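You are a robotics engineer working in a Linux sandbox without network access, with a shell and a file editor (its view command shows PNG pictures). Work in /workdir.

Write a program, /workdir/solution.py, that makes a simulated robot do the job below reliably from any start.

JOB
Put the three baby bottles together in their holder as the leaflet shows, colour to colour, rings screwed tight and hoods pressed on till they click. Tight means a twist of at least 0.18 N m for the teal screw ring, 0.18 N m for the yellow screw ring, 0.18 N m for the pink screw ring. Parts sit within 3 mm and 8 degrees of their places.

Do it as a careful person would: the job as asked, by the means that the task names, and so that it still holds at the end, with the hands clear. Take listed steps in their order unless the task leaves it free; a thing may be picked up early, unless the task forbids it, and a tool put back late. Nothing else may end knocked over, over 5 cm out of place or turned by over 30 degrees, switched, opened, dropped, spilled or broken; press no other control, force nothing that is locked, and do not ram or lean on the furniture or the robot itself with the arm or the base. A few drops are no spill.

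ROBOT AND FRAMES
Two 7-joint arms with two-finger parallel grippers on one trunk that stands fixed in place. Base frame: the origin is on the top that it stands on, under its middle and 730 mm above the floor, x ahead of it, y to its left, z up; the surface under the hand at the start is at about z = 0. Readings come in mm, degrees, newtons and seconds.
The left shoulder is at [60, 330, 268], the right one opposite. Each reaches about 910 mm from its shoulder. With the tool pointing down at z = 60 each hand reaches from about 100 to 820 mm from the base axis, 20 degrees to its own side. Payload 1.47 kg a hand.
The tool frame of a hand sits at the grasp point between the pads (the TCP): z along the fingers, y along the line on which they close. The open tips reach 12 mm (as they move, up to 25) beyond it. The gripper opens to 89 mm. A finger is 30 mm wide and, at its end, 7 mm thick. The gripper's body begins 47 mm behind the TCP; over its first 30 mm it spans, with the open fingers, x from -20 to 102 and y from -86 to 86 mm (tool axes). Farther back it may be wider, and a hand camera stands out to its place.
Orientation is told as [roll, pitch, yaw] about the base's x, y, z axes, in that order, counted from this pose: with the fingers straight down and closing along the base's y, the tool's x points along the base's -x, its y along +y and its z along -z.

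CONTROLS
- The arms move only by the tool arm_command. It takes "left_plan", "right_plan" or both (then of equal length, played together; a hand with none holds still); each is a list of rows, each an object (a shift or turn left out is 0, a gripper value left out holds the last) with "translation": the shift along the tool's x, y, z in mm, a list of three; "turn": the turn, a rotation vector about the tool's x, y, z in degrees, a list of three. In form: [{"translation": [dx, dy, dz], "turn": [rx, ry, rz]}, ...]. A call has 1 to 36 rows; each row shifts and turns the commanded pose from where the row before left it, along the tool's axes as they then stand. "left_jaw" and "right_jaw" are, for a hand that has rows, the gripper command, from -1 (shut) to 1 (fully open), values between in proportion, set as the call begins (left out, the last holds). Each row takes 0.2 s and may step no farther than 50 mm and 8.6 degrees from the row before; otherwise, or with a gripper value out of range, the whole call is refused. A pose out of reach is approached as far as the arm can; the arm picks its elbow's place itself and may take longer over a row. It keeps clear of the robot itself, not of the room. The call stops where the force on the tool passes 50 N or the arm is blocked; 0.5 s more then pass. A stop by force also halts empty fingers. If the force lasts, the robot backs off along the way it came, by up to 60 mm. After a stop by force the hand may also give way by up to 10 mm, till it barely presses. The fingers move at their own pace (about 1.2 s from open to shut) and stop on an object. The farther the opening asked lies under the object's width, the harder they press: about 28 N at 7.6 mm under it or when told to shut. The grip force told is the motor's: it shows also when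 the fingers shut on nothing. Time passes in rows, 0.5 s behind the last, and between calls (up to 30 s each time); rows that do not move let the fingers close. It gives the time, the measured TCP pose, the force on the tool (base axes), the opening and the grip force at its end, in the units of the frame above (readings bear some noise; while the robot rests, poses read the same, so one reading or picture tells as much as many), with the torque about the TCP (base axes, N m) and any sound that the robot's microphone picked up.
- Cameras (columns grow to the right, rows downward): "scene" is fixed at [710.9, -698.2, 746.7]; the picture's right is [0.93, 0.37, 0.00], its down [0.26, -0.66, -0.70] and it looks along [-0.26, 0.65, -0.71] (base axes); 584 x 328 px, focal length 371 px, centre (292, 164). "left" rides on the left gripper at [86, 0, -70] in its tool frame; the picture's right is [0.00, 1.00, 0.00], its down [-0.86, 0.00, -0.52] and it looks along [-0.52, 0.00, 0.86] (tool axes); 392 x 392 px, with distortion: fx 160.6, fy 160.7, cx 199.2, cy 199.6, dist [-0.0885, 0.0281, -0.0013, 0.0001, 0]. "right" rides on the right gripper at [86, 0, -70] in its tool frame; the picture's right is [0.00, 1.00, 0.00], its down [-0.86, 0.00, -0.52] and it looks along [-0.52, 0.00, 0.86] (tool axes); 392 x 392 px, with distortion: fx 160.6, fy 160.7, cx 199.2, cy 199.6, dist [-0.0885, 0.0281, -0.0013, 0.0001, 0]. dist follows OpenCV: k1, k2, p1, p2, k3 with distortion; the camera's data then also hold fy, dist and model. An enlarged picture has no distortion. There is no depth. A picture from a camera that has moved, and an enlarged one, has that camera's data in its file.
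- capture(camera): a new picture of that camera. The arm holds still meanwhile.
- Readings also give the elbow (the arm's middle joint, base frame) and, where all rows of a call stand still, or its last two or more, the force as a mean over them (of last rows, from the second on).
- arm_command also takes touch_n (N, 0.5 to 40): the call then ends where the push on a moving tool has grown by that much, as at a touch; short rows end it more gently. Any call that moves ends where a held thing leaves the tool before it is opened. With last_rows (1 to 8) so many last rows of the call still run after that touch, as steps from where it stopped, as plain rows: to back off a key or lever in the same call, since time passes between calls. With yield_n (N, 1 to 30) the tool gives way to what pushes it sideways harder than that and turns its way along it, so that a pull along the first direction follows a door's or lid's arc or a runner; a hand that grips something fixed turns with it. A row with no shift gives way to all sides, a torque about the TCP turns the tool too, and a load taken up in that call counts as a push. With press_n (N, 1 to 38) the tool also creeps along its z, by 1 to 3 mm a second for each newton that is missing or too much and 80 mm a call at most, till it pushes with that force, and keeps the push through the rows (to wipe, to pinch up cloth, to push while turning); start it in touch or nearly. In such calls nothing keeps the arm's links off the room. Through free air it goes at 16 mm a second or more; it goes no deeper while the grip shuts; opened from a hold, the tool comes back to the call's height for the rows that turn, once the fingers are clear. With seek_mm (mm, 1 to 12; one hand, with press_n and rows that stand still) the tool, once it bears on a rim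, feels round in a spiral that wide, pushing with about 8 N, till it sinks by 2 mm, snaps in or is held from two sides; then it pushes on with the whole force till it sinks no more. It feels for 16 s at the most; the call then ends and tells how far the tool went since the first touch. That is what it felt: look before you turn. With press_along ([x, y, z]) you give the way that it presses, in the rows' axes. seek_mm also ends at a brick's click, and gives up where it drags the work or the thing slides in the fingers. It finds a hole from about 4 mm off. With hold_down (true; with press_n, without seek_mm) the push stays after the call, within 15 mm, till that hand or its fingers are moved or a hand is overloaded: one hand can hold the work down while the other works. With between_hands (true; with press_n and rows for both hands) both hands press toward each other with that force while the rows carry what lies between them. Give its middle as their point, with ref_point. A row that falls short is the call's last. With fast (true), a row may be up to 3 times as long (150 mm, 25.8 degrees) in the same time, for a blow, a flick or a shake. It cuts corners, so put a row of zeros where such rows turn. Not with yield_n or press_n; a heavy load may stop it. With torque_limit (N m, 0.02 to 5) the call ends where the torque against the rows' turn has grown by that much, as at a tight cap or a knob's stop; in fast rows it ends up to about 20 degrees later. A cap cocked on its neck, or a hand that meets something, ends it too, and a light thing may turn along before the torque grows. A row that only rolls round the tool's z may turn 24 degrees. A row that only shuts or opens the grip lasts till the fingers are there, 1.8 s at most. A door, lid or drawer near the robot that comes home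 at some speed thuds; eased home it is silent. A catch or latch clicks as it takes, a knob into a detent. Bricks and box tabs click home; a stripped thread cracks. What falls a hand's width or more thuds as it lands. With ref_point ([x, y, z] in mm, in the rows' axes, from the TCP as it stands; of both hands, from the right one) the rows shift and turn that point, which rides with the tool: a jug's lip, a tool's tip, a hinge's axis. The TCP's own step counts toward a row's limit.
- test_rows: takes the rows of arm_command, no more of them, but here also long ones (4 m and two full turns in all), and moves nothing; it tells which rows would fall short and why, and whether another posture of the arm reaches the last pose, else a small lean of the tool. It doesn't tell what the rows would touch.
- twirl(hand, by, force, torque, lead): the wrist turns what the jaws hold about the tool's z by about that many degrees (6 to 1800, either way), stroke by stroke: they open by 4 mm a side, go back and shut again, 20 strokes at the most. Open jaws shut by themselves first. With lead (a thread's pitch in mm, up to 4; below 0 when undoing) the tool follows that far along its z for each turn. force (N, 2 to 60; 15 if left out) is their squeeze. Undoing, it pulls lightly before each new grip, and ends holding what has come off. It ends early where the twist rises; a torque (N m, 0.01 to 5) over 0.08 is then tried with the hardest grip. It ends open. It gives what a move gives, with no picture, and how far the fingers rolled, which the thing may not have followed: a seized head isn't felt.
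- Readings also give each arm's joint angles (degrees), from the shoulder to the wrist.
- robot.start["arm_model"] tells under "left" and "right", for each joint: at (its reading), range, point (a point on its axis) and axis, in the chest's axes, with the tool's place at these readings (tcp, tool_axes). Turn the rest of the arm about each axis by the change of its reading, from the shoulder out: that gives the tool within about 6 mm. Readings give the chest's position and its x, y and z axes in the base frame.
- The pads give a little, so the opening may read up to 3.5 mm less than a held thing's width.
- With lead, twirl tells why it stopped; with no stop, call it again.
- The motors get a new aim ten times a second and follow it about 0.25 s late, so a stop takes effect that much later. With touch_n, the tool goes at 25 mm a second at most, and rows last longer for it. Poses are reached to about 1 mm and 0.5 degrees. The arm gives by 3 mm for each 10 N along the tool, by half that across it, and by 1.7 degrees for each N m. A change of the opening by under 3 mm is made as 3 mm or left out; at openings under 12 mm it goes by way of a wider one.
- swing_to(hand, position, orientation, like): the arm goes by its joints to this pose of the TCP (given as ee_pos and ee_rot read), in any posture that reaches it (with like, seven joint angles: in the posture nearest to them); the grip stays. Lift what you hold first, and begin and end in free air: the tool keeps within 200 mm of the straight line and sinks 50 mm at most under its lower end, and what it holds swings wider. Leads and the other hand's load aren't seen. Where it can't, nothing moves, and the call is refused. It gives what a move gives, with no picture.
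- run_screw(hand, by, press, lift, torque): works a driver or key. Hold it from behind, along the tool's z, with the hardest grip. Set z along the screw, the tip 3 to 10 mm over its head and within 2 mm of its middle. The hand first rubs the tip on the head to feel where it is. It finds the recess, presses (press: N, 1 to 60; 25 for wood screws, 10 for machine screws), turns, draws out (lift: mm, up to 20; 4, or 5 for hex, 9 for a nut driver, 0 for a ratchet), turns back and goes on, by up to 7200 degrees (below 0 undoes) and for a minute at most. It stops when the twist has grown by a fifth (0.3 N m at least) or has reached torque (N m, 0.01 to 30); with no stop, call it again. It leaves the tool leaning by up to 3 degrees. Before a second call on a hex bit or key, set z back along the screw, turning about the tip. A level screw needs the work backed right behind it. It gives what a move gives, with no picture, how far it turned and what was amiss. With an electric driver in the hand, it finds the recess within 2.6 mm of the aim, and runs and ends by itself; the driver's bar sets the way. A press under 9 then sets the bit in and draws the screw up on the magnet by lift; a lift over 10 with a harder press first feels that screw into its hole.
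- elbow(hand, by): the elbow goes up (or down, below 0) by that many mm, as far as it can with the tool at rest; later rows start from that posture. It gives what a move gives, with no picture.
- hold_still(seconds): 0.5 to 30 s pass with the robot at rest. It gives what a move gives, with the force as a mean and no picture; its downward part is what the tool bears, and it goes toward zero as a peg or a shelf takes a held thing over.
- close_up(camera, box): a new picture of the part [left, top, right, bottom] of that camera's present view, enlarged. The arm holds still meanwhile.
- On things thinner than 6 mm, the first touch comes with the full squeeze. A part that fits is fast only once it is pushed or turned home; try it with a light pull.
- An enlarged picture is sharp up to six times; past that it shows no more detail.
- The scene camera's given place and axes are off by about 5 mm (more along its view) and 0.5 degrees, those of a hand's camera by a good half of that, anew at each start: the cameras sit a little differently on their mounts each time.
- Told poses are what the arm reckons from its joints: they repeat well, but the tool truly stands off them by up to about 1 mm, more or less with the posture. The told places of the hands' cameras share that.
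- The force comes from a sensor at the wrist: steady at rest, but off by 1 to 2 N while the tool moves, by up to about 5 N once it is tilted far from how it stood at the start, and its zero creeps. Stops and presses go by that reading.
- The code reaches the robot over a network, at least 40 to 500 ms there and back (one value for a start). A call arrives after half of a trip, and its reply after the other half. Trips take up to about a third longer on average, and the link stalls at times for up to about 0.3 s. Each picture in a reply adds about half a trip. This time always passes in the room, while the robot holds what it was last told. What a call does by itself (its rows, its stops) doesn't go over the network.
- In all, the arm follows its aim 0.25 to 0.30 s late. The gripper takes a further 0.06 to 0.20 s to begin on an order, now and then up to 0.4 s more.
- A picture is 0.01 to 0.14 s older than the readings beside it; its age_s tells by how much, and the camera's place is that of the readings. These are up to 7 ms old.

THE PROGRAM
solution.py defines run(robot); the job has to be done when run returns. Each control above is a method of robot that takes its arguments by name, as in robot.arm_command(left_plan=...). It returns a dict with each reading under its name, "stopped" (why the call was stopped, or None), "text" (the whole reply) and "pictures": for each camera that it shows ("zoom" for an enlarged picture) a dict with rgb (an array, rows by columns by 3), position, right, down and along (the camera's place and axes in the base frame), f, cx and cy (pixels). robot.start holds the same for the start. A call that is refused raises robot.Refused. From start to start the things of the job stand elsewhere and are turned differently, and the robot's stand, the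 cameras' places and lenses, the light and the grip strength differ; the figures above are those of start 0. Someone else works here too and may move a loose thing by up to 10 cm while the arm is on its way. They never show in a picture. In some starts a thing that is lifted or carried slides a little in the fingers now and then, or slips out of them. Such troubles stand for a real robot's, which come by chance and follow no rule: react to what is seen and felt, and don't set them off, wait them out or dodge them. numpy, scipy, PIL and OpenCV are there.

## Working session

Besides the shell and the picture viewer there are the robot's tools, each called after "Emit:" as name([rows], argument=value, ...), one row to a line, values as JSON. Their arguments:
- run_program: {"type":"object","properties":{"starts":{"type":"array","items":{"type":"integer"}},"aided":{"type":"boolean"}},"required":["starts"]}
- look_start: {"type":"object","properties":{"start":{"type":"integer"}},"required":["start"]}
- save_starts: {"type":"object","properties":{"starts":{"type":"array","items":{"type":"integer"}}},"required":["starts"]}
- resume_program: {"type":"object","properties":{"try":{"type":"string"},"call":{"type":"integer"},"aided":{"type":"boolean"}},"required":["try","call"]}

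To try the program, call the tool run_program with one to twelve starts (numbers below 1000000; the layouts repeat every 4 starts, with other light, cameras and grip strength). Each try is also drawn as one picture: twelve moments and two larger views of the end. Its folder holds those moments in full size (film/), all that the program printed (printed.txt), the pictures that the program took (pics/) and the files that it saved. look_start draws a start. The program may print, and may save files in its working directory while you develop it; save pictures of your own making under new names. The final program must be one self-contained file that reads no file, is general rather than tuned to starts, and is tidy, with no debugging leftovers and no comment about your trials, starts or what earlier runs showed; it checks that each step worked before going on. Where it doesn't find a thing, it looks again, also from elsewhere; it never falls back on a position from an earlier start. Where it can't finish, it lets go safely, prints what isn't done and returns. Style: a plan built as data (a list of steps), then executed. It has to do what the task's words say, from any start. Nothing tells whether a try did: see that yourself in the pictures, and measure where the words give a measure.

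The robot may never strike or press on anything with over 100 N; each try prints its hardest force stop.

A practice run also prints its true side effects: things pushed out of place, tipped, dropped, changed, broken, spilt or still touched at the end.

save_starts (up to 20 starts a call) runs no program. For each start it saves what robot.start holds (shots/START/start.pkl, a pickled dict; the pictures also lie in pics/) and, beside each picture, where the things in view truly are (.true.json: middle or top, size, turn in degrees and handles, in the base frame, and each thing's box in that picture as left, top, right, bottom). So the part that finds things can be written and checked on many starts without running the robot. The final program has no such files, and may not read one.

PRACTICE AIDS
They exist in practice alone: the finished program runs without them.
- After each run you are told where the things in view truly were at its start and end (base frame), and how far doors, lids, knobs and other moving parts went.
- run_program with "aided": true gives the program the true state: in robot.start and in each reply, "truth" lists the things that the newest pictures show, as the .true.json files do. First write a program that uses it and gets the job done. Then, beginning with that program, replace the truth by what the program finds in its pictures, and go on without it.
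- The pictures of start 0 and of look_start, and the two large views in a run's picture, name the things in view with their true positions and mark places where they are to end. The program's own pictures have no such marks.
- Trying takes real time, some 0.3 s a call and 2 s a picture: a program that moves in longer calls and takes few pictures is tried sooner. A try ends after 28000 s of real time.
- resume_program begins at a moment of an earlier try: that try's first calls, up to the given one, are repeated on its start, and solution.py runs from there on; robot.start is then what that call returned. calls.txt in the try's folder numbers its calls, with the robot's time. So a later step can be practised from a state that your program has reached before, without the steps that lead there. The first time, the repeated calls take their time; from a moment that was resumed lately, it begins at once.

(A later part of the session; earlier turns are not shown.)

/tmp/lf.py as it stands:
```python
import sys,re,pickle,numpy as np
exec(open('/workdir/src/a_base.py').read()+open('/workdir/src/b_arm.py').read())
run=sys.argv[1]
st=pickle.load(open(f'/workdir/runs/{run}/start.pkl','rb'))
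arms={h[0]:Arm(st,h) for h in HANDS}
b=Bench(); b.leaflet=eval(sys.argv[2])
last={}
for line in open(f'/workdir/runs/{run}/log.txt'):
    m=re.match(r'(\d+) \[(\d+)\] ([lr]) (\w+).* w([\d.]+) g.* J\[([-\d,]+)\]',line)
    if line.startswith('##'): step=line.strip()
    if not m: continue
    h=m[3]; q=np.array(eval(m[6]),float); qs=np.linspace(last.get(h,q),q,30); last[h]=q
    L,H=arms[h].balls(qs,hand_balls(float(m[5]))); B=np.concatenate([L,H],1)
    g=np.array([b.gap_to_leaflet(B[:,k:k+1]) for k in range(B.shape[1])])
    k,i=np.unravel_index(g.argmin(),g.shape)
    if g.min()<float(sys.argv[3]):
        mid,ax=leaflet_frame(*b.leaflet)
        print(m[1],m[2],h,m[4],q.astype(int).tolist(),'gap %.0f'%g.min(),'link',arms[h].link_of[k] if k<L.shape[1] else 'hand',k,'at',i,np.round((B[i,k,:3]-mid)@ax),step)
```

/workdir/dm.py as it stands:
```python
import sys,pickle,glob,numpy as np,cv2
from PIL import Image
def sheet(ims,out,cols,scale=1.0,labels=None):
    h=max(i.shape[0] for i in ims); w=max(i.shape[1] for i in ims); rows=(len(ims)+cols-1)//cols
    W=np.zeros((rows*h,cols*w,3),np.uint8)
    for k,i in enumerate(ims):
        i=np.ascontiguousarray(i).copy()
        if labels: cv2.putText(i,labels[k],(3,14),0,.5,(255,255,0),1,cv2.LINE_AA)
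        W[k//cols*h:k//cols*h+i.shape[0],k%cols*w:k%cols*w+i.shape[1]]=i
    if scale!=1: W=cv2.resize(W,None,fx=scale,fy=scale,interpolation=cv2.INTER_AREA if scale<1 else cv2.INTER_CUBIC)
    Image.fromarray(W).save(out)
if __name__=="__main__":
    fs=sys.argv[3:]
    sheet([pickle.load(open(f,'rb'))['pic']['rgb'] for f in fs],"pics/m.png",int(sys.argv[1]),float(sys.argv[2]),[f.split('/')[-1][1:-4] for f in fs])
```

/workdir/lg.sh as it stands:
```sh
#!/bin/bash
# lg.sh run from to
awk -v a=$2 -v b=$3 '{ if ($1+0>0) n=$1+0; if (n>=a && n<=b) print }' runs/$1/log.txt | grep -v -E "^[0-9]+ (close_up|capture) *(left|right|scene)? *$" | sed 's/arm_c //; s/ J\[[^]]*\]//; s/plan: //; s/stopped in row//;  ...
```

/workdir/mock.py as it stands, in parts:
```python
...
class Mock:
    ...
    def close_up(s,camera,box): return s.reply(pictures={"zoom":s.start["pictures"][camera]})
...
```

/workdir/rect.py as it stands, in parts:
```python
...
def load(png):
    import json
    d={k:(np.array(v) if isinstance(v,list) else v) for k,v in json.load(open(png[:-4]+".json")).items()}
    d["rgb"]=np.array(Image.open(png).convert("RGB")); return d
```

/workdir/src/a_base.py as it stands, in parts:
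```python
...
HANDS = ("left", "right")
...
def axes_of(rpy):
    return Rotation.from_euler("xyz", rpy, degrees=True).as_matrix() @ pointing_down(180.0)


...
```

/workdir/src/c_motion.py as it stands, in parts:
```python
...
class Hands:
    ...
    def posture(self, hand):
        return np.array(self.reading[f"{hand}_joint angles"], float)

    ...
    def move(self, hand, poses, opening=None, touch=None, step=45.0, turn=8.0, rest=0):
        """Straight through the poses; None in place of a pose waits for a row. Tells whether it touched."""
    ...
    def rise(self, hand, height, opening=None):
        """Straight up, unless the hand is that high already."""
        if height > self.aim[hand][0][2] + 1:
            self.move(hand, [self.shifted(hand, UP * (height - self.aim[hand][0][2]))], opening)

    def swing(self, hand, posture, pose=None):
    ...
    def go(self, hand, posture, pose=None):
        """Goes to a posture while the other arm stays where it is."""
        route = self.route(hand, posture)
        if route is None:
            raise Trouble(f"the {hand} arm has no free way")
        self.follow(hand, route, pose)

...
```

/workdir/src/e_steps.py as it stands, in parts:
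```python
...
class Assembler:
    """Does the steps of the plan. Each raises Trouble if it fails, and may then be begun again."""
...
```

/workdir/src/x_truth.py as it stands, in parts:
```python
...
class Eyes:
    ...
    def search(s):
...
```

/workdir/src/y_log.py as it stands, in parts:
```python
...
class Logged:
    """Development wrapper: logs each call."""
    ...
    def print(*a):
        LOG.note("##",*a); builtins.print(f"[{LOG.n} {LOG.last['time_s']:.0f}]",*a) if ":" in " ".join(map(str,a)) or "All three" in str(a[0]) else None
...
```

```bash
cd /workdir && python3 /tmp/lf.py 025_start6 "(318,-214,47.5)" 42 | awk '$1>250 && $1<426'; grep -A14 "## tighten the pink" runs/025_start6/log.txt | cut -c1-210;  grep -A14 "## tighten the yellow" runs/025_start6/log.txt | cut -c1-210
```

```text
255 293 r swing [28, 4, -7, 116, 0, 60, -129] gap 35 link 2 14 at 29 [192. 189. -54.] ## screw the teal ring down
257 294 r arm_c [31, -1, -4, 123, 0, 59, -123] gap 35 link 2 14 at 0 [192. 189. -54.] ## screw the teal ring down
258 297 r arm_c [30, 3, -4, 128, 0, 49, -124] gap 38 link 2 14 at 29 [194. 190. -57.] ## screw the teal ring down
259 298 r arm_c [30, 3, -4, 128, 0, 49, -124] gap 38 link 2 14 at 0 [194. 190. -57.] ## screw the teal ring down
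260 300 r arm_c [30, 3, -4, 128, 0, 49, -124] gap 38 link 2 14 at 0 [194. 190. -57.] ## screw the teal ring down
261 301 r arm_c [30, 3, -4, 128, 0, 49, -123] gap 38 link 2 14 at 0 [194. 190. -57.] ## screw the teal ring down
262 305 r arm_c [34, 3, -8, 128, 1, 48, 116] gap 38 link 2 14 at 0 [194. 190. -57.] ## screw the teal ring down
265 311 r arm_c [25, 3, 2, 128, 0, 48, -124] gap 31 link 2 14 at 29 [189. 187. -51.] ## screw the teal ring down
266 313 r arm_c [25, 3, 2, 128, 0, 48, -124] gap 31 link 2 14 at 0 [189. 187. -51.] ## screw the teal ring down
267 314 r arm_c [25, 3, 2, 128, 0, 48, -123] gap 31 link 2 14 at 0 [189. 187. -51.] ## screw the teal ring down
268 318 r arm_c [30, 3, -3, 128, 0, 48, 116] gap 31 link 2 14 at 0 [189. 187. -51.] ## screw the teal ring down
269 319 r arm_c [30, 3, -3, 128, 0, 49, 116] gap 38 link 2 14 at 0 [194. 190. -57.] ## screw the teal ring down
270 320 r arm_c [30, 3, -3, 128, 0, 49, 116] gap 38 link 2 14 at 0 [194. 190. -57.] ## screw the teal ring down
271 324 r arm_c [21, 3, 6, 128, 0, 48, -124] gap 25 link 2 14 at 29 [186. 184. -46.] ## screw the teal ring down
272 325 r arm_c [21, 3, 6, 128, 0, 48, -123] gap 25 link 2 14 at 0 [186. 184. -46.] ## screw the teal ring down
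273 326 r arm_c [21, 3, 6, 129, 0, 48, -123] gap 25 link 2 14 at 0 [186. 184. -46.] ## screw the teal ring down
274 330 r arm_c [26, 3, 0, 128, 0, 48, 116] gap 25 link 2 14 at 0 [186. 184. -46.] ## screw the teal ring down
275 331 r arm_c [26, 3, 0, 128, 0, 49, 116] gap 32 link 2 14 at 0 [190. 188. -52.] ## screw the teal ring down
276 332 r arm_c [26, 3, 0, 128, 0, 49, 116] gap 32 link 2 14 at 0 [190. 188. -52.] ## screw the teal ring down
277 334 r arm_c [26, -2, 0, 123, 0, 58, 116] gap 32 link 2 14 at 0 [190. 188. -52.] ## screw the teal ring down
279 337 r swing [31, -21, -70, 110, -1, 90, 100] gap 29 link hand 57 at 22 [-232.  175.   17.] ## tighten the teal ring
282 344 l arm_c [78, 53, -20, 76, -31, 73, -58] gap 30 link hand 85 at 29 [ -40. -120.   53.] ## tighten the teal ring
283 345 l arm_c [78, 53, -20, 76, -31, 73, -58] gap 30 link hand 85 at 0 [ -40. -120.   53.] ## tighten the teal ring
284 350 r swing [32, 8, -4, 110, -1, 64, -28] gap 35 link 2 13 at 0 [193. 172. -63.] ## tighten the teal ring
286 351 r arm_c [32, 2, -4, 122, -2, 59, -29] gap 40 link 2 14 at 0 [195. 190. -60.] ## tighten the teal ring
287 354 r arm_c [31, 5, -4, 126, -2, 52, -29] gap 39 link 2 14 at 29 [195. 190. -58.] ## tighten the teal ring
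288 355 r arm_c [31, 5, -4, 126, -2, 52, -29] gap 39 link 2 14 at 0 [195. 190. -58.] ## tighten the teal ring
289 356 r arm_c [31, 6, -4, 126, -1, 52, -24] gap 39 link 2 14 at 29 [195. 190. -58.] ## tighten the teal ring
290 357 r arm_c [31, 6, -4, 125, -1, 52, -18] gap 39 link 2 14 at 0 [195. 190. -58.] ## tighten the teal ring
291 358 r arm_c [31, 6, -4, 125, -1, 52, -18] gap 39 link 2 14 at 0 [195. 190. -58.] ## tighten the teal ring
292 360 r arm_c [32, 8, -3, 110, -1, 64, -28] gap 39 link 2 14 at 0 [195. 190. -58.] ## tighten the teal ring
293 363 r swing [30, -20, -70, 110, 0, 90, -28] gap 34 link 2 13 at 29 [192. 171. -62.] ## tighten the teal ring
294 364 l arm_c [78, 53, -20, 76, -31, 73, -58] gap 30 link hand 85 at 0 [ -40. -120.   53.] ## tighten the teal ring
295 366 l arm_c [80, 46, -20, 66, -31, 88, -65] gap 30 link hand 85 at 0 [ -40. -120.   53.] ## tighten the teal ring
297 372 r swing [69, -7, -7, 129, -1, 58, -27] gap 32 link hand 60 at 4 [-231.  171.   29.] ## set the yellow ring on
332 428 r arm_c [30, 0, 8, 132, 0, 47, -112] gap 38 link 2 14 at 29 [194. 191. -57.] ## screw the yellow ring down
333 429 r arm_c [30, 0, 8, 132, 0, 47, -112] gap 38 link 2 14 at 0 [194. 191. -57.] ## screw the yellow ring down
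334 431 r arm_c [30, 0, 8, 132, 0, 47, -112] gap 38 link 2 14 at 0 [194. 191. -57.] ## screw the yellow ring down
335 433 r arm_c [30, 0, 8, 132, 0, 47, -112] gap 38 link 2 14 at 0 [194. 191. -57.] ## screw the yellow ring down
336 436 r arm_c [29, 0, 8, 133, 0, 47, 127] gap 37 link 2 14 at 29 [193. 191. -56.] ## screw the yellow ring down
337 437 r arm_c [29, 0, 8, 132, 0, 47, 128] gap 37 link 2 14 at 0 [193. 191. -56.] ## screw the yellow ring down
338 438 r arm_c [29, 0, 8, 132, 0, 47, 128] gap 37 link 2 14 at 0 [193. 191. -56.] ## screw the yellow ring down
339 439 r arm_c [29, -5, 8, 127, 1, 58, 127] gap 37 link 2 14 at 0 [193. 191. -56.] ## screw the yellow ring down
341 442 r swing [27, -19, -28, 110, 1, 90, 99] gap 30 link 2 13 at 29 [190. 169. -59.] ## tighten the yellow ring
343 445 l arm_c [86, 34, -19, 94, -37, 80, -51] gap 40 link 6 49 at 29 [ 43. 160.  86.] ## tighten the yellow ring
344 449 l arm_c [84, 40, -20, 98, -37, 70, -47] gap 27 link 6 49 at 29 [40. 82. 73.] ## tighten the yellow ring
345 451 l arm_c [84, 40, -20, 98, -37, 70, -47] gap 27 link 6 49 at 0 [40. 82. 73.] ## tighten the yellow ring
346 454 r swing [44, 5, -5, 114, -1, 64, -18] gap 30 link 2 13 at 0 [190. 169. -59.] ## tighten the yellow ring
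356 468 r swing [28, -20, -29, 110, 0, 90, -19] gap 31 link 2 13 at 29 [191. 170. -60.] ## tighten the yellow ring
357 470 l arm_c [84, 40, -20, 99, -37, 70, -47] gap 27 link 6 49 at 29 [43. 75. 73.] ## tighten the yellow ring
358 472 l arm_c [87, 31, -18, 92, -37, 85, -54] gap 27 link 6 49 at 0 [43. 75. 73.] ## tighten the yellow ring
360 477 r swing [64, 1, 11, 126, 0, 53, 16] gap 31 link 2 13 at 0 [191. 170. -60.] ## set the pink ring on
379 498 r swing [27, -20, -28, 110, 1, 90, 48] gap 30 link 2 13 at 29 [190. 169. -58.] ## screw the pink ring down
404 546 r swing [67, -32, -24, 162, -114, 15, -71] gap 30 link 2 13 at 0 [190. 169. -58.] ## tighten the pink ring
406 551 r arm_c [91, 1, -39, 154, -158, 27, -11] gap 26 link 6 49 at 29 [157.  75.  72.] ## tighten the pink ring
407 552 r arm_c [91, 1, -39, 154, -158, 27, -12] gap 26 link 6 49 at 0 [157.  75.  72.] ## tighten the pink ring
418 570 r arm_c [91, 1, -39, 154, -158, 27, -11] gap 26 link 6 49 at 0 [157.  75.  72.] ## tighten the pink ring
419 573 r arm_c [69, -32, -26, 162, -113, 16, -72] gap 26 link 6 49 at 0 [157.  75.  72.] ## tighten the pink ring
## tighten the pink ring
403 [543] l swing  p[427.8,330.5,391.7] r[-0.1,0.2,80.0] F[-0.4,0.2,0.2] M0.0 w64.0 g0.1 J[1,-20,-1,110,0,90,-100]  
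404 [546] r swing  p[312.1,-28.9,199.5] r[-0.5,-52.0,39.3] F[0.1,-0.4,0.0] M0.04 w64.0 g0.0 J[67,-32,-24,162,-114,15,-71]  
405 [547] r arm_c {plan: 2,jaw: 70} p[316.5,-25.3,155.1] r[-0.3,-52.1,39.1] F[-0.3,-0.6,0.5] M0.03 w69.9 g0.1 J[78,-24,-32,160,-133,20,-50]  
406 [551] r arm_c {plan: 10,touch_n: 8} p[335.8,-10.0,74.2] r[-0.4,-52.1,39.3] F[-0.4,-0.2,0.1] M-0.02 w69.9 g0.1 J[91,1,-39,154,-158,27,-11]  
407 [552] r arm_c {plan: 1,jaw: 40} p[335.9,-10.1,74.3] r[-0.4,-52.1,39.2] F[-0.3,-0.2,0.7] M0.0 w51.7 g28.0 J[91,1,-39,154,-158,27,-12]  
408 [557] l swing  p[375.5,27.8,207.1] r[-0.3,-3.0,-123.2] F[-0.3,0.3,-0.1] M0.0 w64.0 g0.1 J[34,-5,9,126,4,59,97] want [40,-5,2,126,4,58,97]  
409 close_up left 
   seen pink ring [344.   -4.  100.5] off [0. 0. 0.] tilt 0 yaw -14.0
410 [558] l arm_c {plan: 2,jaw: 60} p[343.8,-4.4,182.7] r[-0.2,-3.0,-123.1] F[-0.3,0.0,-0.1] M0.02 w60.1 g0.0 J[36,-3,12,129,4,54,102]  
411 [560] l arm_c {plan: 5,touch_n: 6} p[344.1,-3.9,137.4] r[-0.2,-3.1,-123.0] F[-0.3,0.1,-0.4] M0.01 w60.1 g0.1 J[36,1,12,132,4,46,103]  
412 [562] l arm_c {plan: 1,jaw: 34} p[343.7,-3.6,137.0] r[-0.4,-3.0,-123.0] F[-1.6,1.4,-0.1] M0.02 w46.0 g28.0 J[36,1,12,132,4,46,103]  
413 [563] l arm_c {plan: 3} p[343.7,-3.7,137.0] r[-0.3,-2.9,-128.5] F[-1.0,0.0,-0.4] M0.26 w46.0 g28.0 J[36,1,12,132,4,47,98]  
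414 [564] l arm_c {plan: 3} p[343.6,-3.7,137.2] r[-0.4,-3.0,-134.4] F[-0.4,-0.3,0.1] M0.3 w46.0 g27.9 J[36,1,12,132,4,47,91]  
415 [565] l arm_c {plan: 1,jaw: 60} p[344.1,-3.9,137.8] r[-0.1,-3.0,-134.9] F[-0.3,0.3,0.0] M0.01 w60.5 g0.0 J[36,1,12,132,4,47,91]  
## tighten the yellow ring
341 [442] r swing  p[433.1,-337.0,374.2] r[4.2,-9.1,81.4] F[0.3,0.4,0.2] M0.01 w64.0 g0.0 J[27,-19,-28,110,1,90,99]  
342 [444] l swing  p[376.3,-94.4,198.7] r[0.1,-52.4,44.9] F[-0.6,0.0,-0.7] M-0.06 w69.5 g0.0 J[88,31,-20,92,-37,85,-54]  
343 [445] l arm_c {plan: 2,jaw: 70} p[379.9,-91.1,154.1] r[0.0,-52.3,45.0] F[-0.6,0.1,0.0] M-0.07 w69.5 g0.0 J[86,34,-19,94,-37,80,-51]  
344 [449] l arm_c {plan: 10,touch_n: 8} p[397.8,-73.2,73.8] r[0.0,-52.2,45.0] F[-0.5,-0.1,-0.4] M-0.04 w69.5 g0.2 J[84,40,-20,98,-37,70,-47]  
345 [451] l arm_c {plan: 1,jaw: 40} p[397.7,-73.5,74.1] r[0.0,-52.2,45.0] F[-0.3,-0.1,-0.1] M-0.03 w51.2 g28.0 J[84,40,-20,98,-37,70,-47]  
346 [454] r swing  p[436.6,-34.6,207.1] r[0.2,-3.0,-123.1] F[0.4,0.0,-0.2] M0.0 w64.0 g0.0 J[44,5,-5,114,-1,64,-18] want [40,5,-1,114,-1,64,-18]  
347 close_up right 
   seen yellow ring [406.  -66.  100.5] off [1. 0. 0.] tilt 0 yaw 45.0
348 [456] r arm_c {plan: 2,jaw: 60} p[406.0,-66.3,182.5] r[0.2,-2.9,-123.1] F[0.4,0.1,0.1] M0.0 w60.1 g0.1 J[43,-2,-5,126,-2,58,-18]  
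349 [458] r arm_c {plan: 5,touch_n: 6} p[406.2,-66.4,137.5] r[0.1,-3.0,-123.1] F[0.3,0.1,0.1] M-0.01 w60.1 g0.1 J[43,2,-5,130,-1,51,-18]  
350 [460] r arm_c {plan: 1,jaw: 34} p[405.9,-66.2,137.6] r[0.1,-3.0,-123.0] F[-0.4,0.6,0.5] M0.0 w46.0 g27.7 J[43,2,-5,130,-1,51,-18]  
351 [461] r arm_c {plan: 3} p[405.8,-66.2,137.5] r[0.1,-3.0,-128.5] F[0.1,0.3,0.1] M0.23 w46.0 g27.8 J[43,2,-5,130,-1,51,-13]  
352 [462] r arm_c {plan: 3} p[405.8,-66.2,137.5] r[0.1,-3.0,-134.5] F[0.3,0.3,0.0] M0.26 w46.0 g27.6 J[43,2,-5,129,0,51,-8]  
353 [463] r arm_c {plan: 3} p[405.8,-66.2,137.4] r[0.1,-3.0,-140.2] F[0.3,0.4,0.2] M0.29 w46.0 g28.1 J[43,2,-5,129,0,51,-2]  
```

```bash
cd /workdir && cat src/z_exp.py; sed -n '/^41[6-9] /p;/^420 /p' runs/025_start6/log.txt | cut -c1-200; sed -n '404,406p' runs/025_start6/calls.txt | cut -c1-700
```

```text
def run(robot):
    global LOG
    LOG=Logged(robot); LOG.start=dict(pickle.load(open("/workdir/shots/1/start.pkl","rb")),**{k:v for k,v in robot.start.items() if k!="pictures"})
    A=Assembler(LOG); H=A.hands; h="left"
    def tell(what):
        T=things(LOG.capture(camera=h)["truth"]); p=H.pose(h)[0]
        print(what,p,"F",H.force(h),"M",H.moment(h),[(t[0],t[3]["centre"],t[3]["tilt"]) for t in T if np.linalg.norm(t[2][:2]-p[:2])<20 and t[0]!="hole"])
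    H.move(h,[None]*3); tell("start")
    for k in range(3):
        H.move(h,[H.shifted(h,2.2*A.inward(h))],rest=3); tell("press")
        print(LOG.hold_still(seconds=1)["left_moment"],LOG.hold_still(seconds=1)["left_moment"])
    H.move(h,[H.shifted(h,-6.6*A.inward(h))],rest=1); tell("back")
    H.grip(h,54); tell("released")
    H.grip(h,37); tell("gripped")
    H.grip(h,54); tell("released")
416 [566] l arm_c {plan: 4} p[375.6,27.9,207.4] r[0.1,-3.0,-123.0] F[-0.1,0.3,-0.2] M0.0 w60.5 g0.0 J[33,-5,10,126,4,58,97]  
417 [569] l swing  p[428.3,329.5,392.1] r[0.0,0.1,-83.2] F[0.0,0.2,-0.4] M-0.01 w60.5 g0.1 J[1,-20,-1,110,0,90,97]  
418 [570] r arm_c {plan: 1,jaw: 70} p[335.6,-10.4,74.4] r[0.0,-51.8,39.0] F[-0.3,-0.3,0.1] M0.0 w69.5 g0.0 J[91,1,-39,154,-158,27,-11]  
419 [573] r arm_c {plan: 9} p[312.5,-29.5,199.1] r[-0.1,-51.8,39.1] F[-0.2,-0.3,0.2] M0.0 w69.5 g0.1 J[69,-32,-26,162,-113,16,-72]  
420 [576] r swing  p[360.6,120.6,170.3] r[-0.1,0.1,-44.8] F[0.1,-0.1,-0.4] M0.0 w69.5 g0.1 J[51,17,6,105,-2,58,-78]  
404 545.7 s swing_to
405 546.7 s arm_command
406 550.8 s arm_command
```

```bash
cd /workdir && cat > src/z_exp.py <<'E'
def run(robot):
    global LOG
    LOG=Logged(robot)
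    A=Assembler(LOG); H=A.hands; A.bench.leaflet=(318,-214,47.5)
    def tell(what):
        r=LOG.close_up(camera="scene",box=[80,0,400,240])
        print(what,LOG.n,np.round(H.posture("right")),[(t["centre"],t["yaw"]) for t in r["truth"] if "leaf" in t["name"]])
    P=lambda p,r:(np.array(p,float),axes_of(r))
    for h in HANDS: H.rise(h,400)
    H.go("left",np.array([1,-20,-1,110,0,90,-100.])); H.go("right",np.array([27,-20,-28,110,1,90,48.])); tell("rest")
    h="right"; r=[-.4,-52,39.2]
    H.swing(h,np.array([67,-32,-24,162,-114,15,-71.]),P([312.1,-28.9,199.5],r)); tell("swung")
    H.move(h,[P([316.5,-25.3,155.1],r)],70); tell("a")
    H.move(h,[P([326,-17.7,115],r)],touch=8,step=10); tell("b")
    H.move(h,[P([335.8,-10,74.2],r)],touch=8,step=10); tell("c")
    H.move(h,[P([327,-18,94],r),P([316.5,-25.3,155.1],r),P([312.1,-28.9,199.5],r)],step=20); tell("left")
    H.swing(h,np.array([51,17,6,105,-2,58,-78.]),P([360.6,120.6,170.3],[0,0,-45])); tell("away")
E
./build.sh a_base.py b_arm.py c_motion.py d_view.py e_steps.py x_truth.py y_log.py z_exp.py
```

```text
(no output)
```

Emit:
run_program(starts=[6], aided=true)

```text
start 6: the program ran to its end; ended at 23 s after 17 calls; force stops 0; side effects: none; picture: runs/026_start6/film.png
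truly, at the start (base frame, mm): bottle holder middle [404.0, -66.0, 26.0], turned 135.0 degrees; teal vented bottle middle [577.0, -317.0, 57.0], turned 135.0 degrees; vent tube middle [595.0, -180.0, 43.0], turned 135.0 degrees; bottle nipple middle [200.0, 34.0, 29.0], turned 135.0 degrees; yellow vented bottle middle [637.0, -378.0, 57.0], turned 135.0 degrees; vent tube middle [655.0, -240.0, 43.0], turned 135.0 degrees; bottle nipple middle [140.0, 94.0, 29.0], turned 135.0 degrees; pink vented bottle middle [517.0, -257.0, 57.0], turned 135.0 degrees; vent tube middle [715.0, -300.0, 43.0], turned 135.0 degrees; bottle nipple middle [80.0, 154.0, 29.0], turned 135.0 degrees; teal screw ring middle [140.0, 214.0, 20.0], turned 45.0 degrees; teal bottle hood middle [324.0, 157.0, 33.0], turned 45.0 degrees; yellow screw ring middle [260.0, 94.0, 20.0], turned 45.0 degrees; yellow bottle hood middle [264.0, 217.0, 33.0], turned 45.0 degrees; pink screw ring middle [200.0, 154.0, 20.0], turned 45.0 degrees; pink bottle hood middle [204.0, 278.0, 33.0], turned 45.0 degrees
truly, at the end (base frame, mm): bottle holder middle [404.0, -66.0, 26.0], turned 135.0 degrees; teal vented bottle middle [577.0, -317.0, 57.0], turned 135.0 degrees; vent tube middle [595.0, -180.0, 43.0], turned 135.0 degrees; bottle nipple middle [200.0, 34.0, 29.0], turned 135.0 degrees; yellow vented bottle middle [637.0, -378.0, 57.0], turned 135.0 degrees; vent tube middle [655.0, -240.0, 43.0], turned 135.0 degrees; bottle nipple middle [140.0, 94.0, 29.0], turned 135.0 degrees; pink vented bottle middle [517.0, -257.0, 57.0], turned 135.0 degrees; vent tube middle [715.0, -300.0, 43.0], turned 135.0 degrees; bottle nipple middle [80.0, 154.0, 29.0], turned 135.0 degrees; teal screw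 ring middle [140.0, 214.0, 20.0], turned 45.0 degrees; teal bottle hood middle [324.0, 157.0, 33.0], turned 45.0 degrees; yellow screw ring middle [260.0, 94.0, 20.0], turned 45.0 degrees; yellow bottle hood middle [264.0, 217.0, 33.0], turned 45.0 degrees; pink screw ring middle [200.0, 154.0, 20.0], turned 45.0 degrees; pink bottle hood middle [204.0, 278.0, 33.0], turned 45.0 degrees
rest 5 [ 25. -19. -26. 110.   2.  90.  48.] []
swung 7 [  65.  -31.  -21.  162. -114.   14.  -70.] []
a 9 [  75.  -23.  -29.  160. -133.   19.  -49.] []
b 11 [  83.  -12.  -35.  157. -147.   23.  -30.] []
c 13 [  87.    1.  -35.  154. -158.   27.  -12.] []
left 15 [  65.  -31.  -22.  162. -114.   14.  -71.] []
away 17 [ 51.  17.   6. 106.  -2.  58. -77.] []
```

```bash
cd /workdir && python3 - <<'E'
import pickle,glob,numpy as np,cv2
from PIL import Image
for r in sorted(glob.glob('runs/025_start*'))+['runs/022_start1']:
  last=None; n=0
  for f in sorted(glob.glob(f'{r}/d*.pkl')):
    d=pickle.load(open(f,'rb'))
    for t in d['truth'] or []:
        if 'leaf' in t['name'] and (t['centre'],t['yaw'])!=last: print(r,f[-22:],t['centre'],t['yaw'],t['size'],t['tilt']); last=(t['centre'],t['yaw'])
  print(r,[f[-15:-11] for f in sorted(glob.glob(f'{r}/d*search.pkl'))[::3]])
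for r in ('025_start6','025_start10','022_start2'):
  fs=sorted(glob.glob(f'runs/{r}/film/*.png'))
  G=[np.array(Image.open(f).convert('L')).astype(np.float32) for f in fs]
  print(r,[f.split('_')[-1][:-4] for f in fs])
E
```

```text
runs/025_start10 art10/d0517_search.pkl [250.0, -276.0, 133.0] 138.0 [420.0, 193.0, 265.0] 0
runs/025_start10 ['0199', '0232', '0515']
runs/025_start11 ['0071', '0085']
runs/025_start4 tart4/d0367_search.pkl [162.0, -47.0, 133.0] 92.0 [420.0, 193.0, 265.0] 0
runs/025_start4 ['0117', '0213', '0366']
runs/025_start5 ['0065', '0126', '0150', '0153', '0156']
runs/025_start6 tart6/d0426_search.pkl [254.0, -273.0, 133.0] 138.0 [420.0, 193.0, 265.0] 0
runs/025_start6 ['0168', '0180', '0424', '0444']
runs/025_start7 ['0197', '0204', '0211']
runs/025_start8 0215_locate_nipple.pkl [162.0, -47.0, 133.0] 92.0 [420.0, 193.0, 265.0] 0
runs/025_start8 ['0049', '0211', '0217']
runs/025_start9 tart9/d0465_search.pkl [159.0, -19.0, 133.0] 90.0 [420.0, 193.0, 265.0] 0
runs/025_start9 ['0047', '0058', '0105', '0465', '0510', '0524']
runs/022_start1 ['0224', '0238', '0253']
025_start6 ['0s', '36s', '58s', '95s', '134s', '190s', '233s', '325s', '454s', '579s', '641s', '714s']
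025_start10 ['0s', '32s', '70s', '103s', '146s', '206s', '305s', '419s', '550s', '643s', '755s', '866s']
022_start2 ['0s', '41s', '73s', '109s', '154s', '215s', '266s', '373s', '517s', '618s', '722s', '812s']
```

```bash
cd /workdir && ./lg.sh 025_start8 203 222 | cut -c1-220; python3 - <<'E'
import pickle,glob
for f in sorted(glob.glob('/workdir/runs/025_start8/d02[01]*.pkl')):
    d=pickle.load(open(f,'rb')); print(f[-26:],[t['name'][-7:] for t in d['truth'] if 'leaf' in t['name'] or 'shirt' in t['name']],len(d['truth']))
E
python3 /tmp/lf.py 025_start8 "(258.4,-43.6,2)" 22 | head -20
```

```text
203 [305] l swing  p[313.6,348.1,96.0] r[-0.1,0.1,180.0] F[0.5,0.0,-0.3] M0.01 w50.6 g0.0  
   seen nipple [366.  348.    9.5] off [0. 0. 0.] tilt 0 yaw 90.0
205 [307] l {2,jaw: 50} p[366.3,348.7,95.2] r[-0.2,0.0,179.8] F[0.3,0.3,-0.2] M0.01 w50.6 g0.0  
206 [310] l {6,touch_n: 5} p[365.6,348.0,38.9] r[-0.2,0.0,179.8] F[0.6,0.3,-0.2] M0.01 w50.6 g0.0  
   seen nipple [366.  348.    9.5] off [0. 0. 0.] tilt 0 yaw 90.0
208 [312] l {1,jaw: 22} p[366.0,348.1,39.2] r[-0.2,0.1,179.8] F[0.5,0.2,0.1] M0.01 w18.9 g17.8  
209 [314] l {1,jaw: 50} p[365.9,348.1,39.1] r[-0.2,0.1,179.8] F[0.3,0.3,-0.2] M0.01 w49.6 g0.1  
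## fit the nipple (pink): the fingers did not shut on the nipple
210 [316] l {5} p[366.7,348.2,230.1] r[0.0,0.1,179.8] F[0.1,0.1,-0.5] M0.01 w49.6 g0.1  
## fit the nipple (pink)
214 [319] l swing  p[316.2,334.3,95.5] r[0.1,0.1,-164.9] F[0.7,0.0,0.0] M0.01 w49.6 g0.0  
   seen nipple [344.  271.    9.5] off [-22. -77.   0.] tilt 0 yaw 79.0
## fit the nipple (pink): the nipple is not where it was
216 [321] l {3} p[315.7,334.7,230.8] r[0.2,0.3,-165.0] F[1.0,0.1,0.2] M0.0 w49.6 g0.0  
## search: nipple from [366. 348.  10.] to [340.0, 257.0, 29.0] tilt 0 yaw 81.0 [9.0, 48.0]
## fit the nipple (pink)
220 [325] l swing  p[290.6,243.7,95.6] r[-0.1,0.1,-165.0] F[0.8,0.3,-0.3] M0.01 w49.6 g0.1  
   seen nipple [340.  257.    9.5] off [0. 0. 0.] tilt 0 yaw 81.0
222 [328] l {2,jaw: 50} p[339.5,256.8,95.3] r[0.1,0.1,-165.0] F[0.2,0.0,0.0] M0.01 w49.6 g0.0  
t8/d0202_locate_nipple.pkl [] 16
t8/d0204_locate_nipple.pkl [] 16
t8/d0207_locate_nipple.pkl [] 16
25_start8/d0211_search.pkl [] 16
25_start8/d0212_search.pkl [] 16
25_start8/d0213_search.pkl ['t-shirt'] 15
t8/d0215_locate_nipple.pkl ['leaflet'] 16
25_start8/d0217_search.pkl ['t-shirt', 'leaflet'] 16
25_start8/d0218_search.pkl ['t-shirt', 'leaflet'] 16
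25_start8/d0219_search.pkl ['t-shirt', 'leaflet'] 16
```

```bash
cd /workdir && python3 - <<'E'
import pickle,glob,numpy as np,cv2
from PIL import Image
from dm import sheet
ims=[];lab=[]
for r in ('025_start6','025_start10','022_start2','025_start4','025_start8','025_start9','025_start11','022_start1'):
  fs=sorted(glob.glob(f'runs/{r}/film/*.png'))
  a,b=[np.array(Image.open(f).convert('RGB')).astype(int)[20:380] for f in (fs[0],fs[-1])]
  ims.append(np.clip(128+2*(b-a),0,255).astype(np.uint8)); lab.append(r)
sheet(ims,'pics/m.png',3,0.75,lab)
E
```

```text
(no output)
```

View /workdir/pics/m.png

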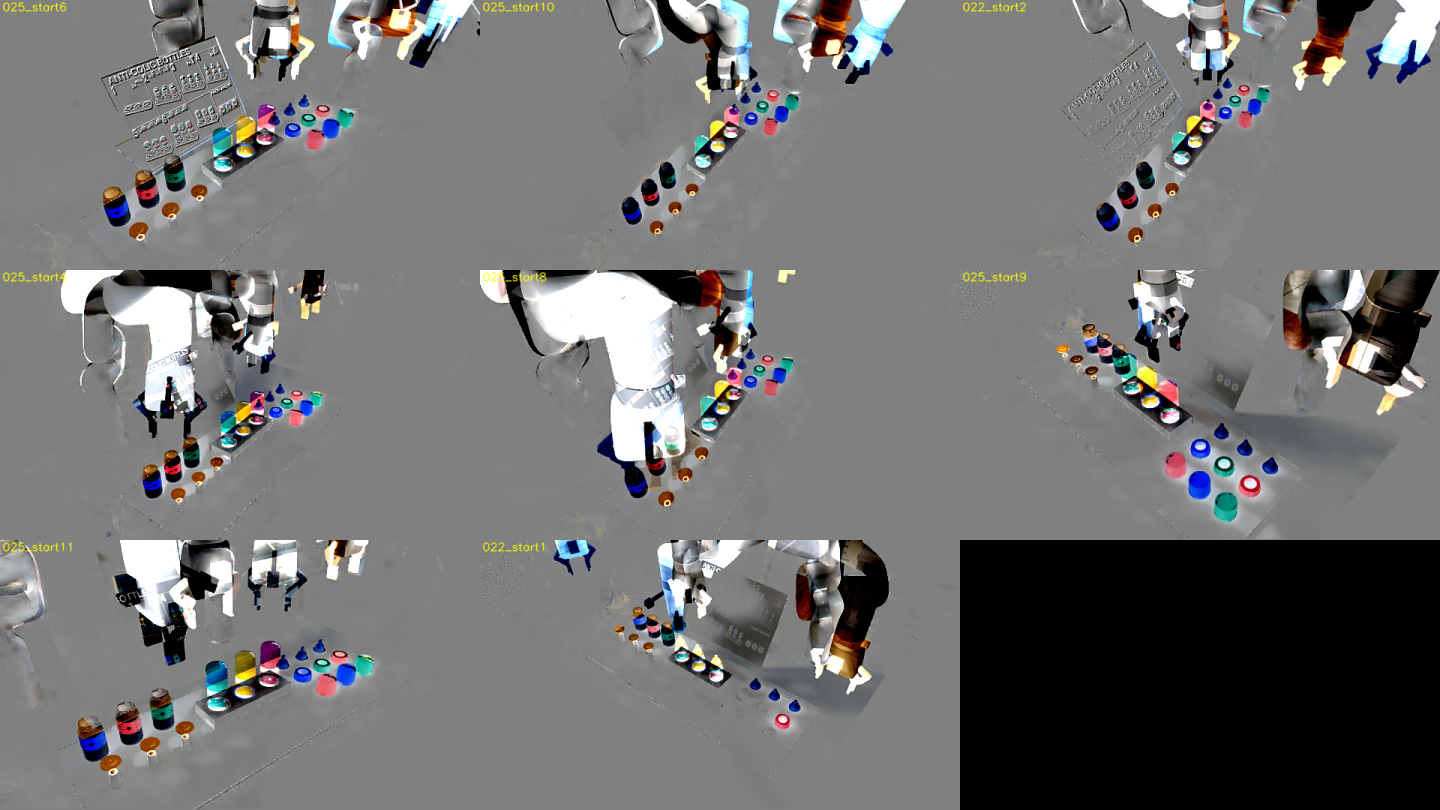

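```bash
cd /workdir && for r in 025_start6 022_start2 025_start10; do echo $r; python3 /tmp/lf.py $r "(314.6,-204.3,48)" 20 | awk '$1>20' | cut -c1-130 | head -14; done; python3 - <<'E'
import glob,numpy as np,cv2
from PIL import Image
for r,box in (('025_start6',(150,130,210,230)),('022_start2',(160,140,215,215))):
  fs=sorted(glob.glob(f'/workdir/runs/{r}/film/*.png'))
  G=[cv2.GaussianBlur(np.array(Image.open(f).convert('L')).astype(np.float32),(0,0),1.2)[box[1]:box[3],box[0]:box[2]] for f in fs]
  for f,g in zip(fs,G):
    w=np.eye(2,3,dtype=np.float32)
    try: c,w=cv2.findTransformECC(G[0],g,w,cv2.MOTION_TRANSLATION); print(f[-12:],round(c,2),w[:,2].round(2),end=' | ')
    except Exception as e: print(f[-12:],'x',end=' | ')
  print()
E
```

```text
025_start6
022_start2
260 373 r swing [-1, 0, -19, 100, 0, 80, 100] gap 6 link 2 14 at 29 [151. 176. -28.] ## tighten the teal ring
263 380 l arm_c [76, 54, -16, 73, -37, 77, -55] gap 15 link 6 49 at 29 [-49.  87.  61.] ## tighten the teal ring
264 382 l arm_c [76, 54, -16, 73, -37, 77, -55] gap 15 link 6 49 at 0 [-49.  87.  61.] ## tighten the teal ring
265 386 r swing [28, 8, 1, 110, -2, 65, -27] gap 6 link 2 14 at 0 [151. 176. -28.] ## tighten the teal ring
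275 401 l arm_c [76, 54, -16, 73, -37, 78, -55] gap 15 link 6 49 at 0 [-49.  87.  61.] ## tighten the teal ring
276 404 l arm_c [78, 48, -15, 65, -37, 91, -62] gap 16 link 6 49 at 0 [-49.  85.  62.] ## tighten the teal ring
329 505 l arm_c [83, 40, -18, 99, -38, 71, -46] gap 17 link 6 49 at 29 [38. 75. 63.] ## tighten the yellow ring
330 506 l arm_c [83, 40, -18, 99, -38, 71, -46] gap 17 link 6 49 at 0 [38. 75. 63.] ## tighten the yellow ring
341 526 l arm_c [84, 40, -20, 99, -37, 70, -47] gap 17 link 6 49 at 0 [38. 75. 63.] ## tighten the yellow ring
025_start10
356 561 l arm_c [83, 40, -18, 98, -38, 71, -46] gap 17 link 6 49 at 29 [35. 82. 63.] ## tighten the yellow ring
357 562 l arm_c [83, 40, -18, 98, -38, 71, -46] gap 17 link 6 49 at 0 [35. 82. 63.] ## tighten the yellow ring
368 581 l arm_c [83, 40, -18, 98, -38, 71, -46] gap 17 link 6 49 at 0 [35. 82. 63.] ## tighten the yellow ring
369 584 l arm_c [86, 30, -17, 92, -38, 86, -54] gap 17 link 6 49 at 0 [35. 82. 63.] ## tighten the yellow ring
lm/00_0s.png 1.0 [0. 0.] | m/01_36s.png x | m/02_58s.png x | m/03_95s.png 0.99 [0.74 0.9 ] | /04_134s.png x | /05_190s.png 0.99 [0.75 0.88] | /06_233s.png 0.99 [0.74 0.88] | /07_325s.png 0.99 [0.76 0.89] | /08_454s.png 0.98 [0.68 0.86] | /09_579s.png 0.99 [0.69 0.89] | /10_641s.png 0.99 [0.73 0.88] | /11_714s.png 0.99 [0.69 0.87] | 
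lm/00_0s.png 1.0 [ 0. -0.] | m/01_41s.png x | m/02_73s.png x | /03_109s.png x | /04_154s.png 0.99 [-0.03 -0.02] | /05_215s.png 0.99 [-0.03 -0.  ] | /06_266s.png 0.99 [-0.05  0.02] | /07_373s.png 0.97 [ 0.28 -0.01] | /08_517s.png 0.97 [ 0.24 -0.04] | /09_618s.png 0.75 [0.15 0.34] | /10_722s.png 0.97 [ 0.25 -0.02] | /11_812s.png 0.97 [ 0.3  -0.04] | 
```

```bash
cd /workdir && r=runs/025_start6; python3 dm.py 6 0.6 $r/d0031* $r/d0034* $r/d0037* $r/d0040* $r/d0042* $r/d0048* $r/d0092* $r/d0095* $r/d0098* $r/d0100* $r/d0102* $r/d0109* $(ls $r/d01[5-9]*nipple* $r/d01[5-9]*locate_vent* | sort | sed -n '2,7p') $(ls $r/d02[3-5]* | sort | sed -n '2,7p') $(ls $r/d04[2-5]*{hood,ring}* | sort | sed -n '2,6p;9p')
```

```text
(no output)
```

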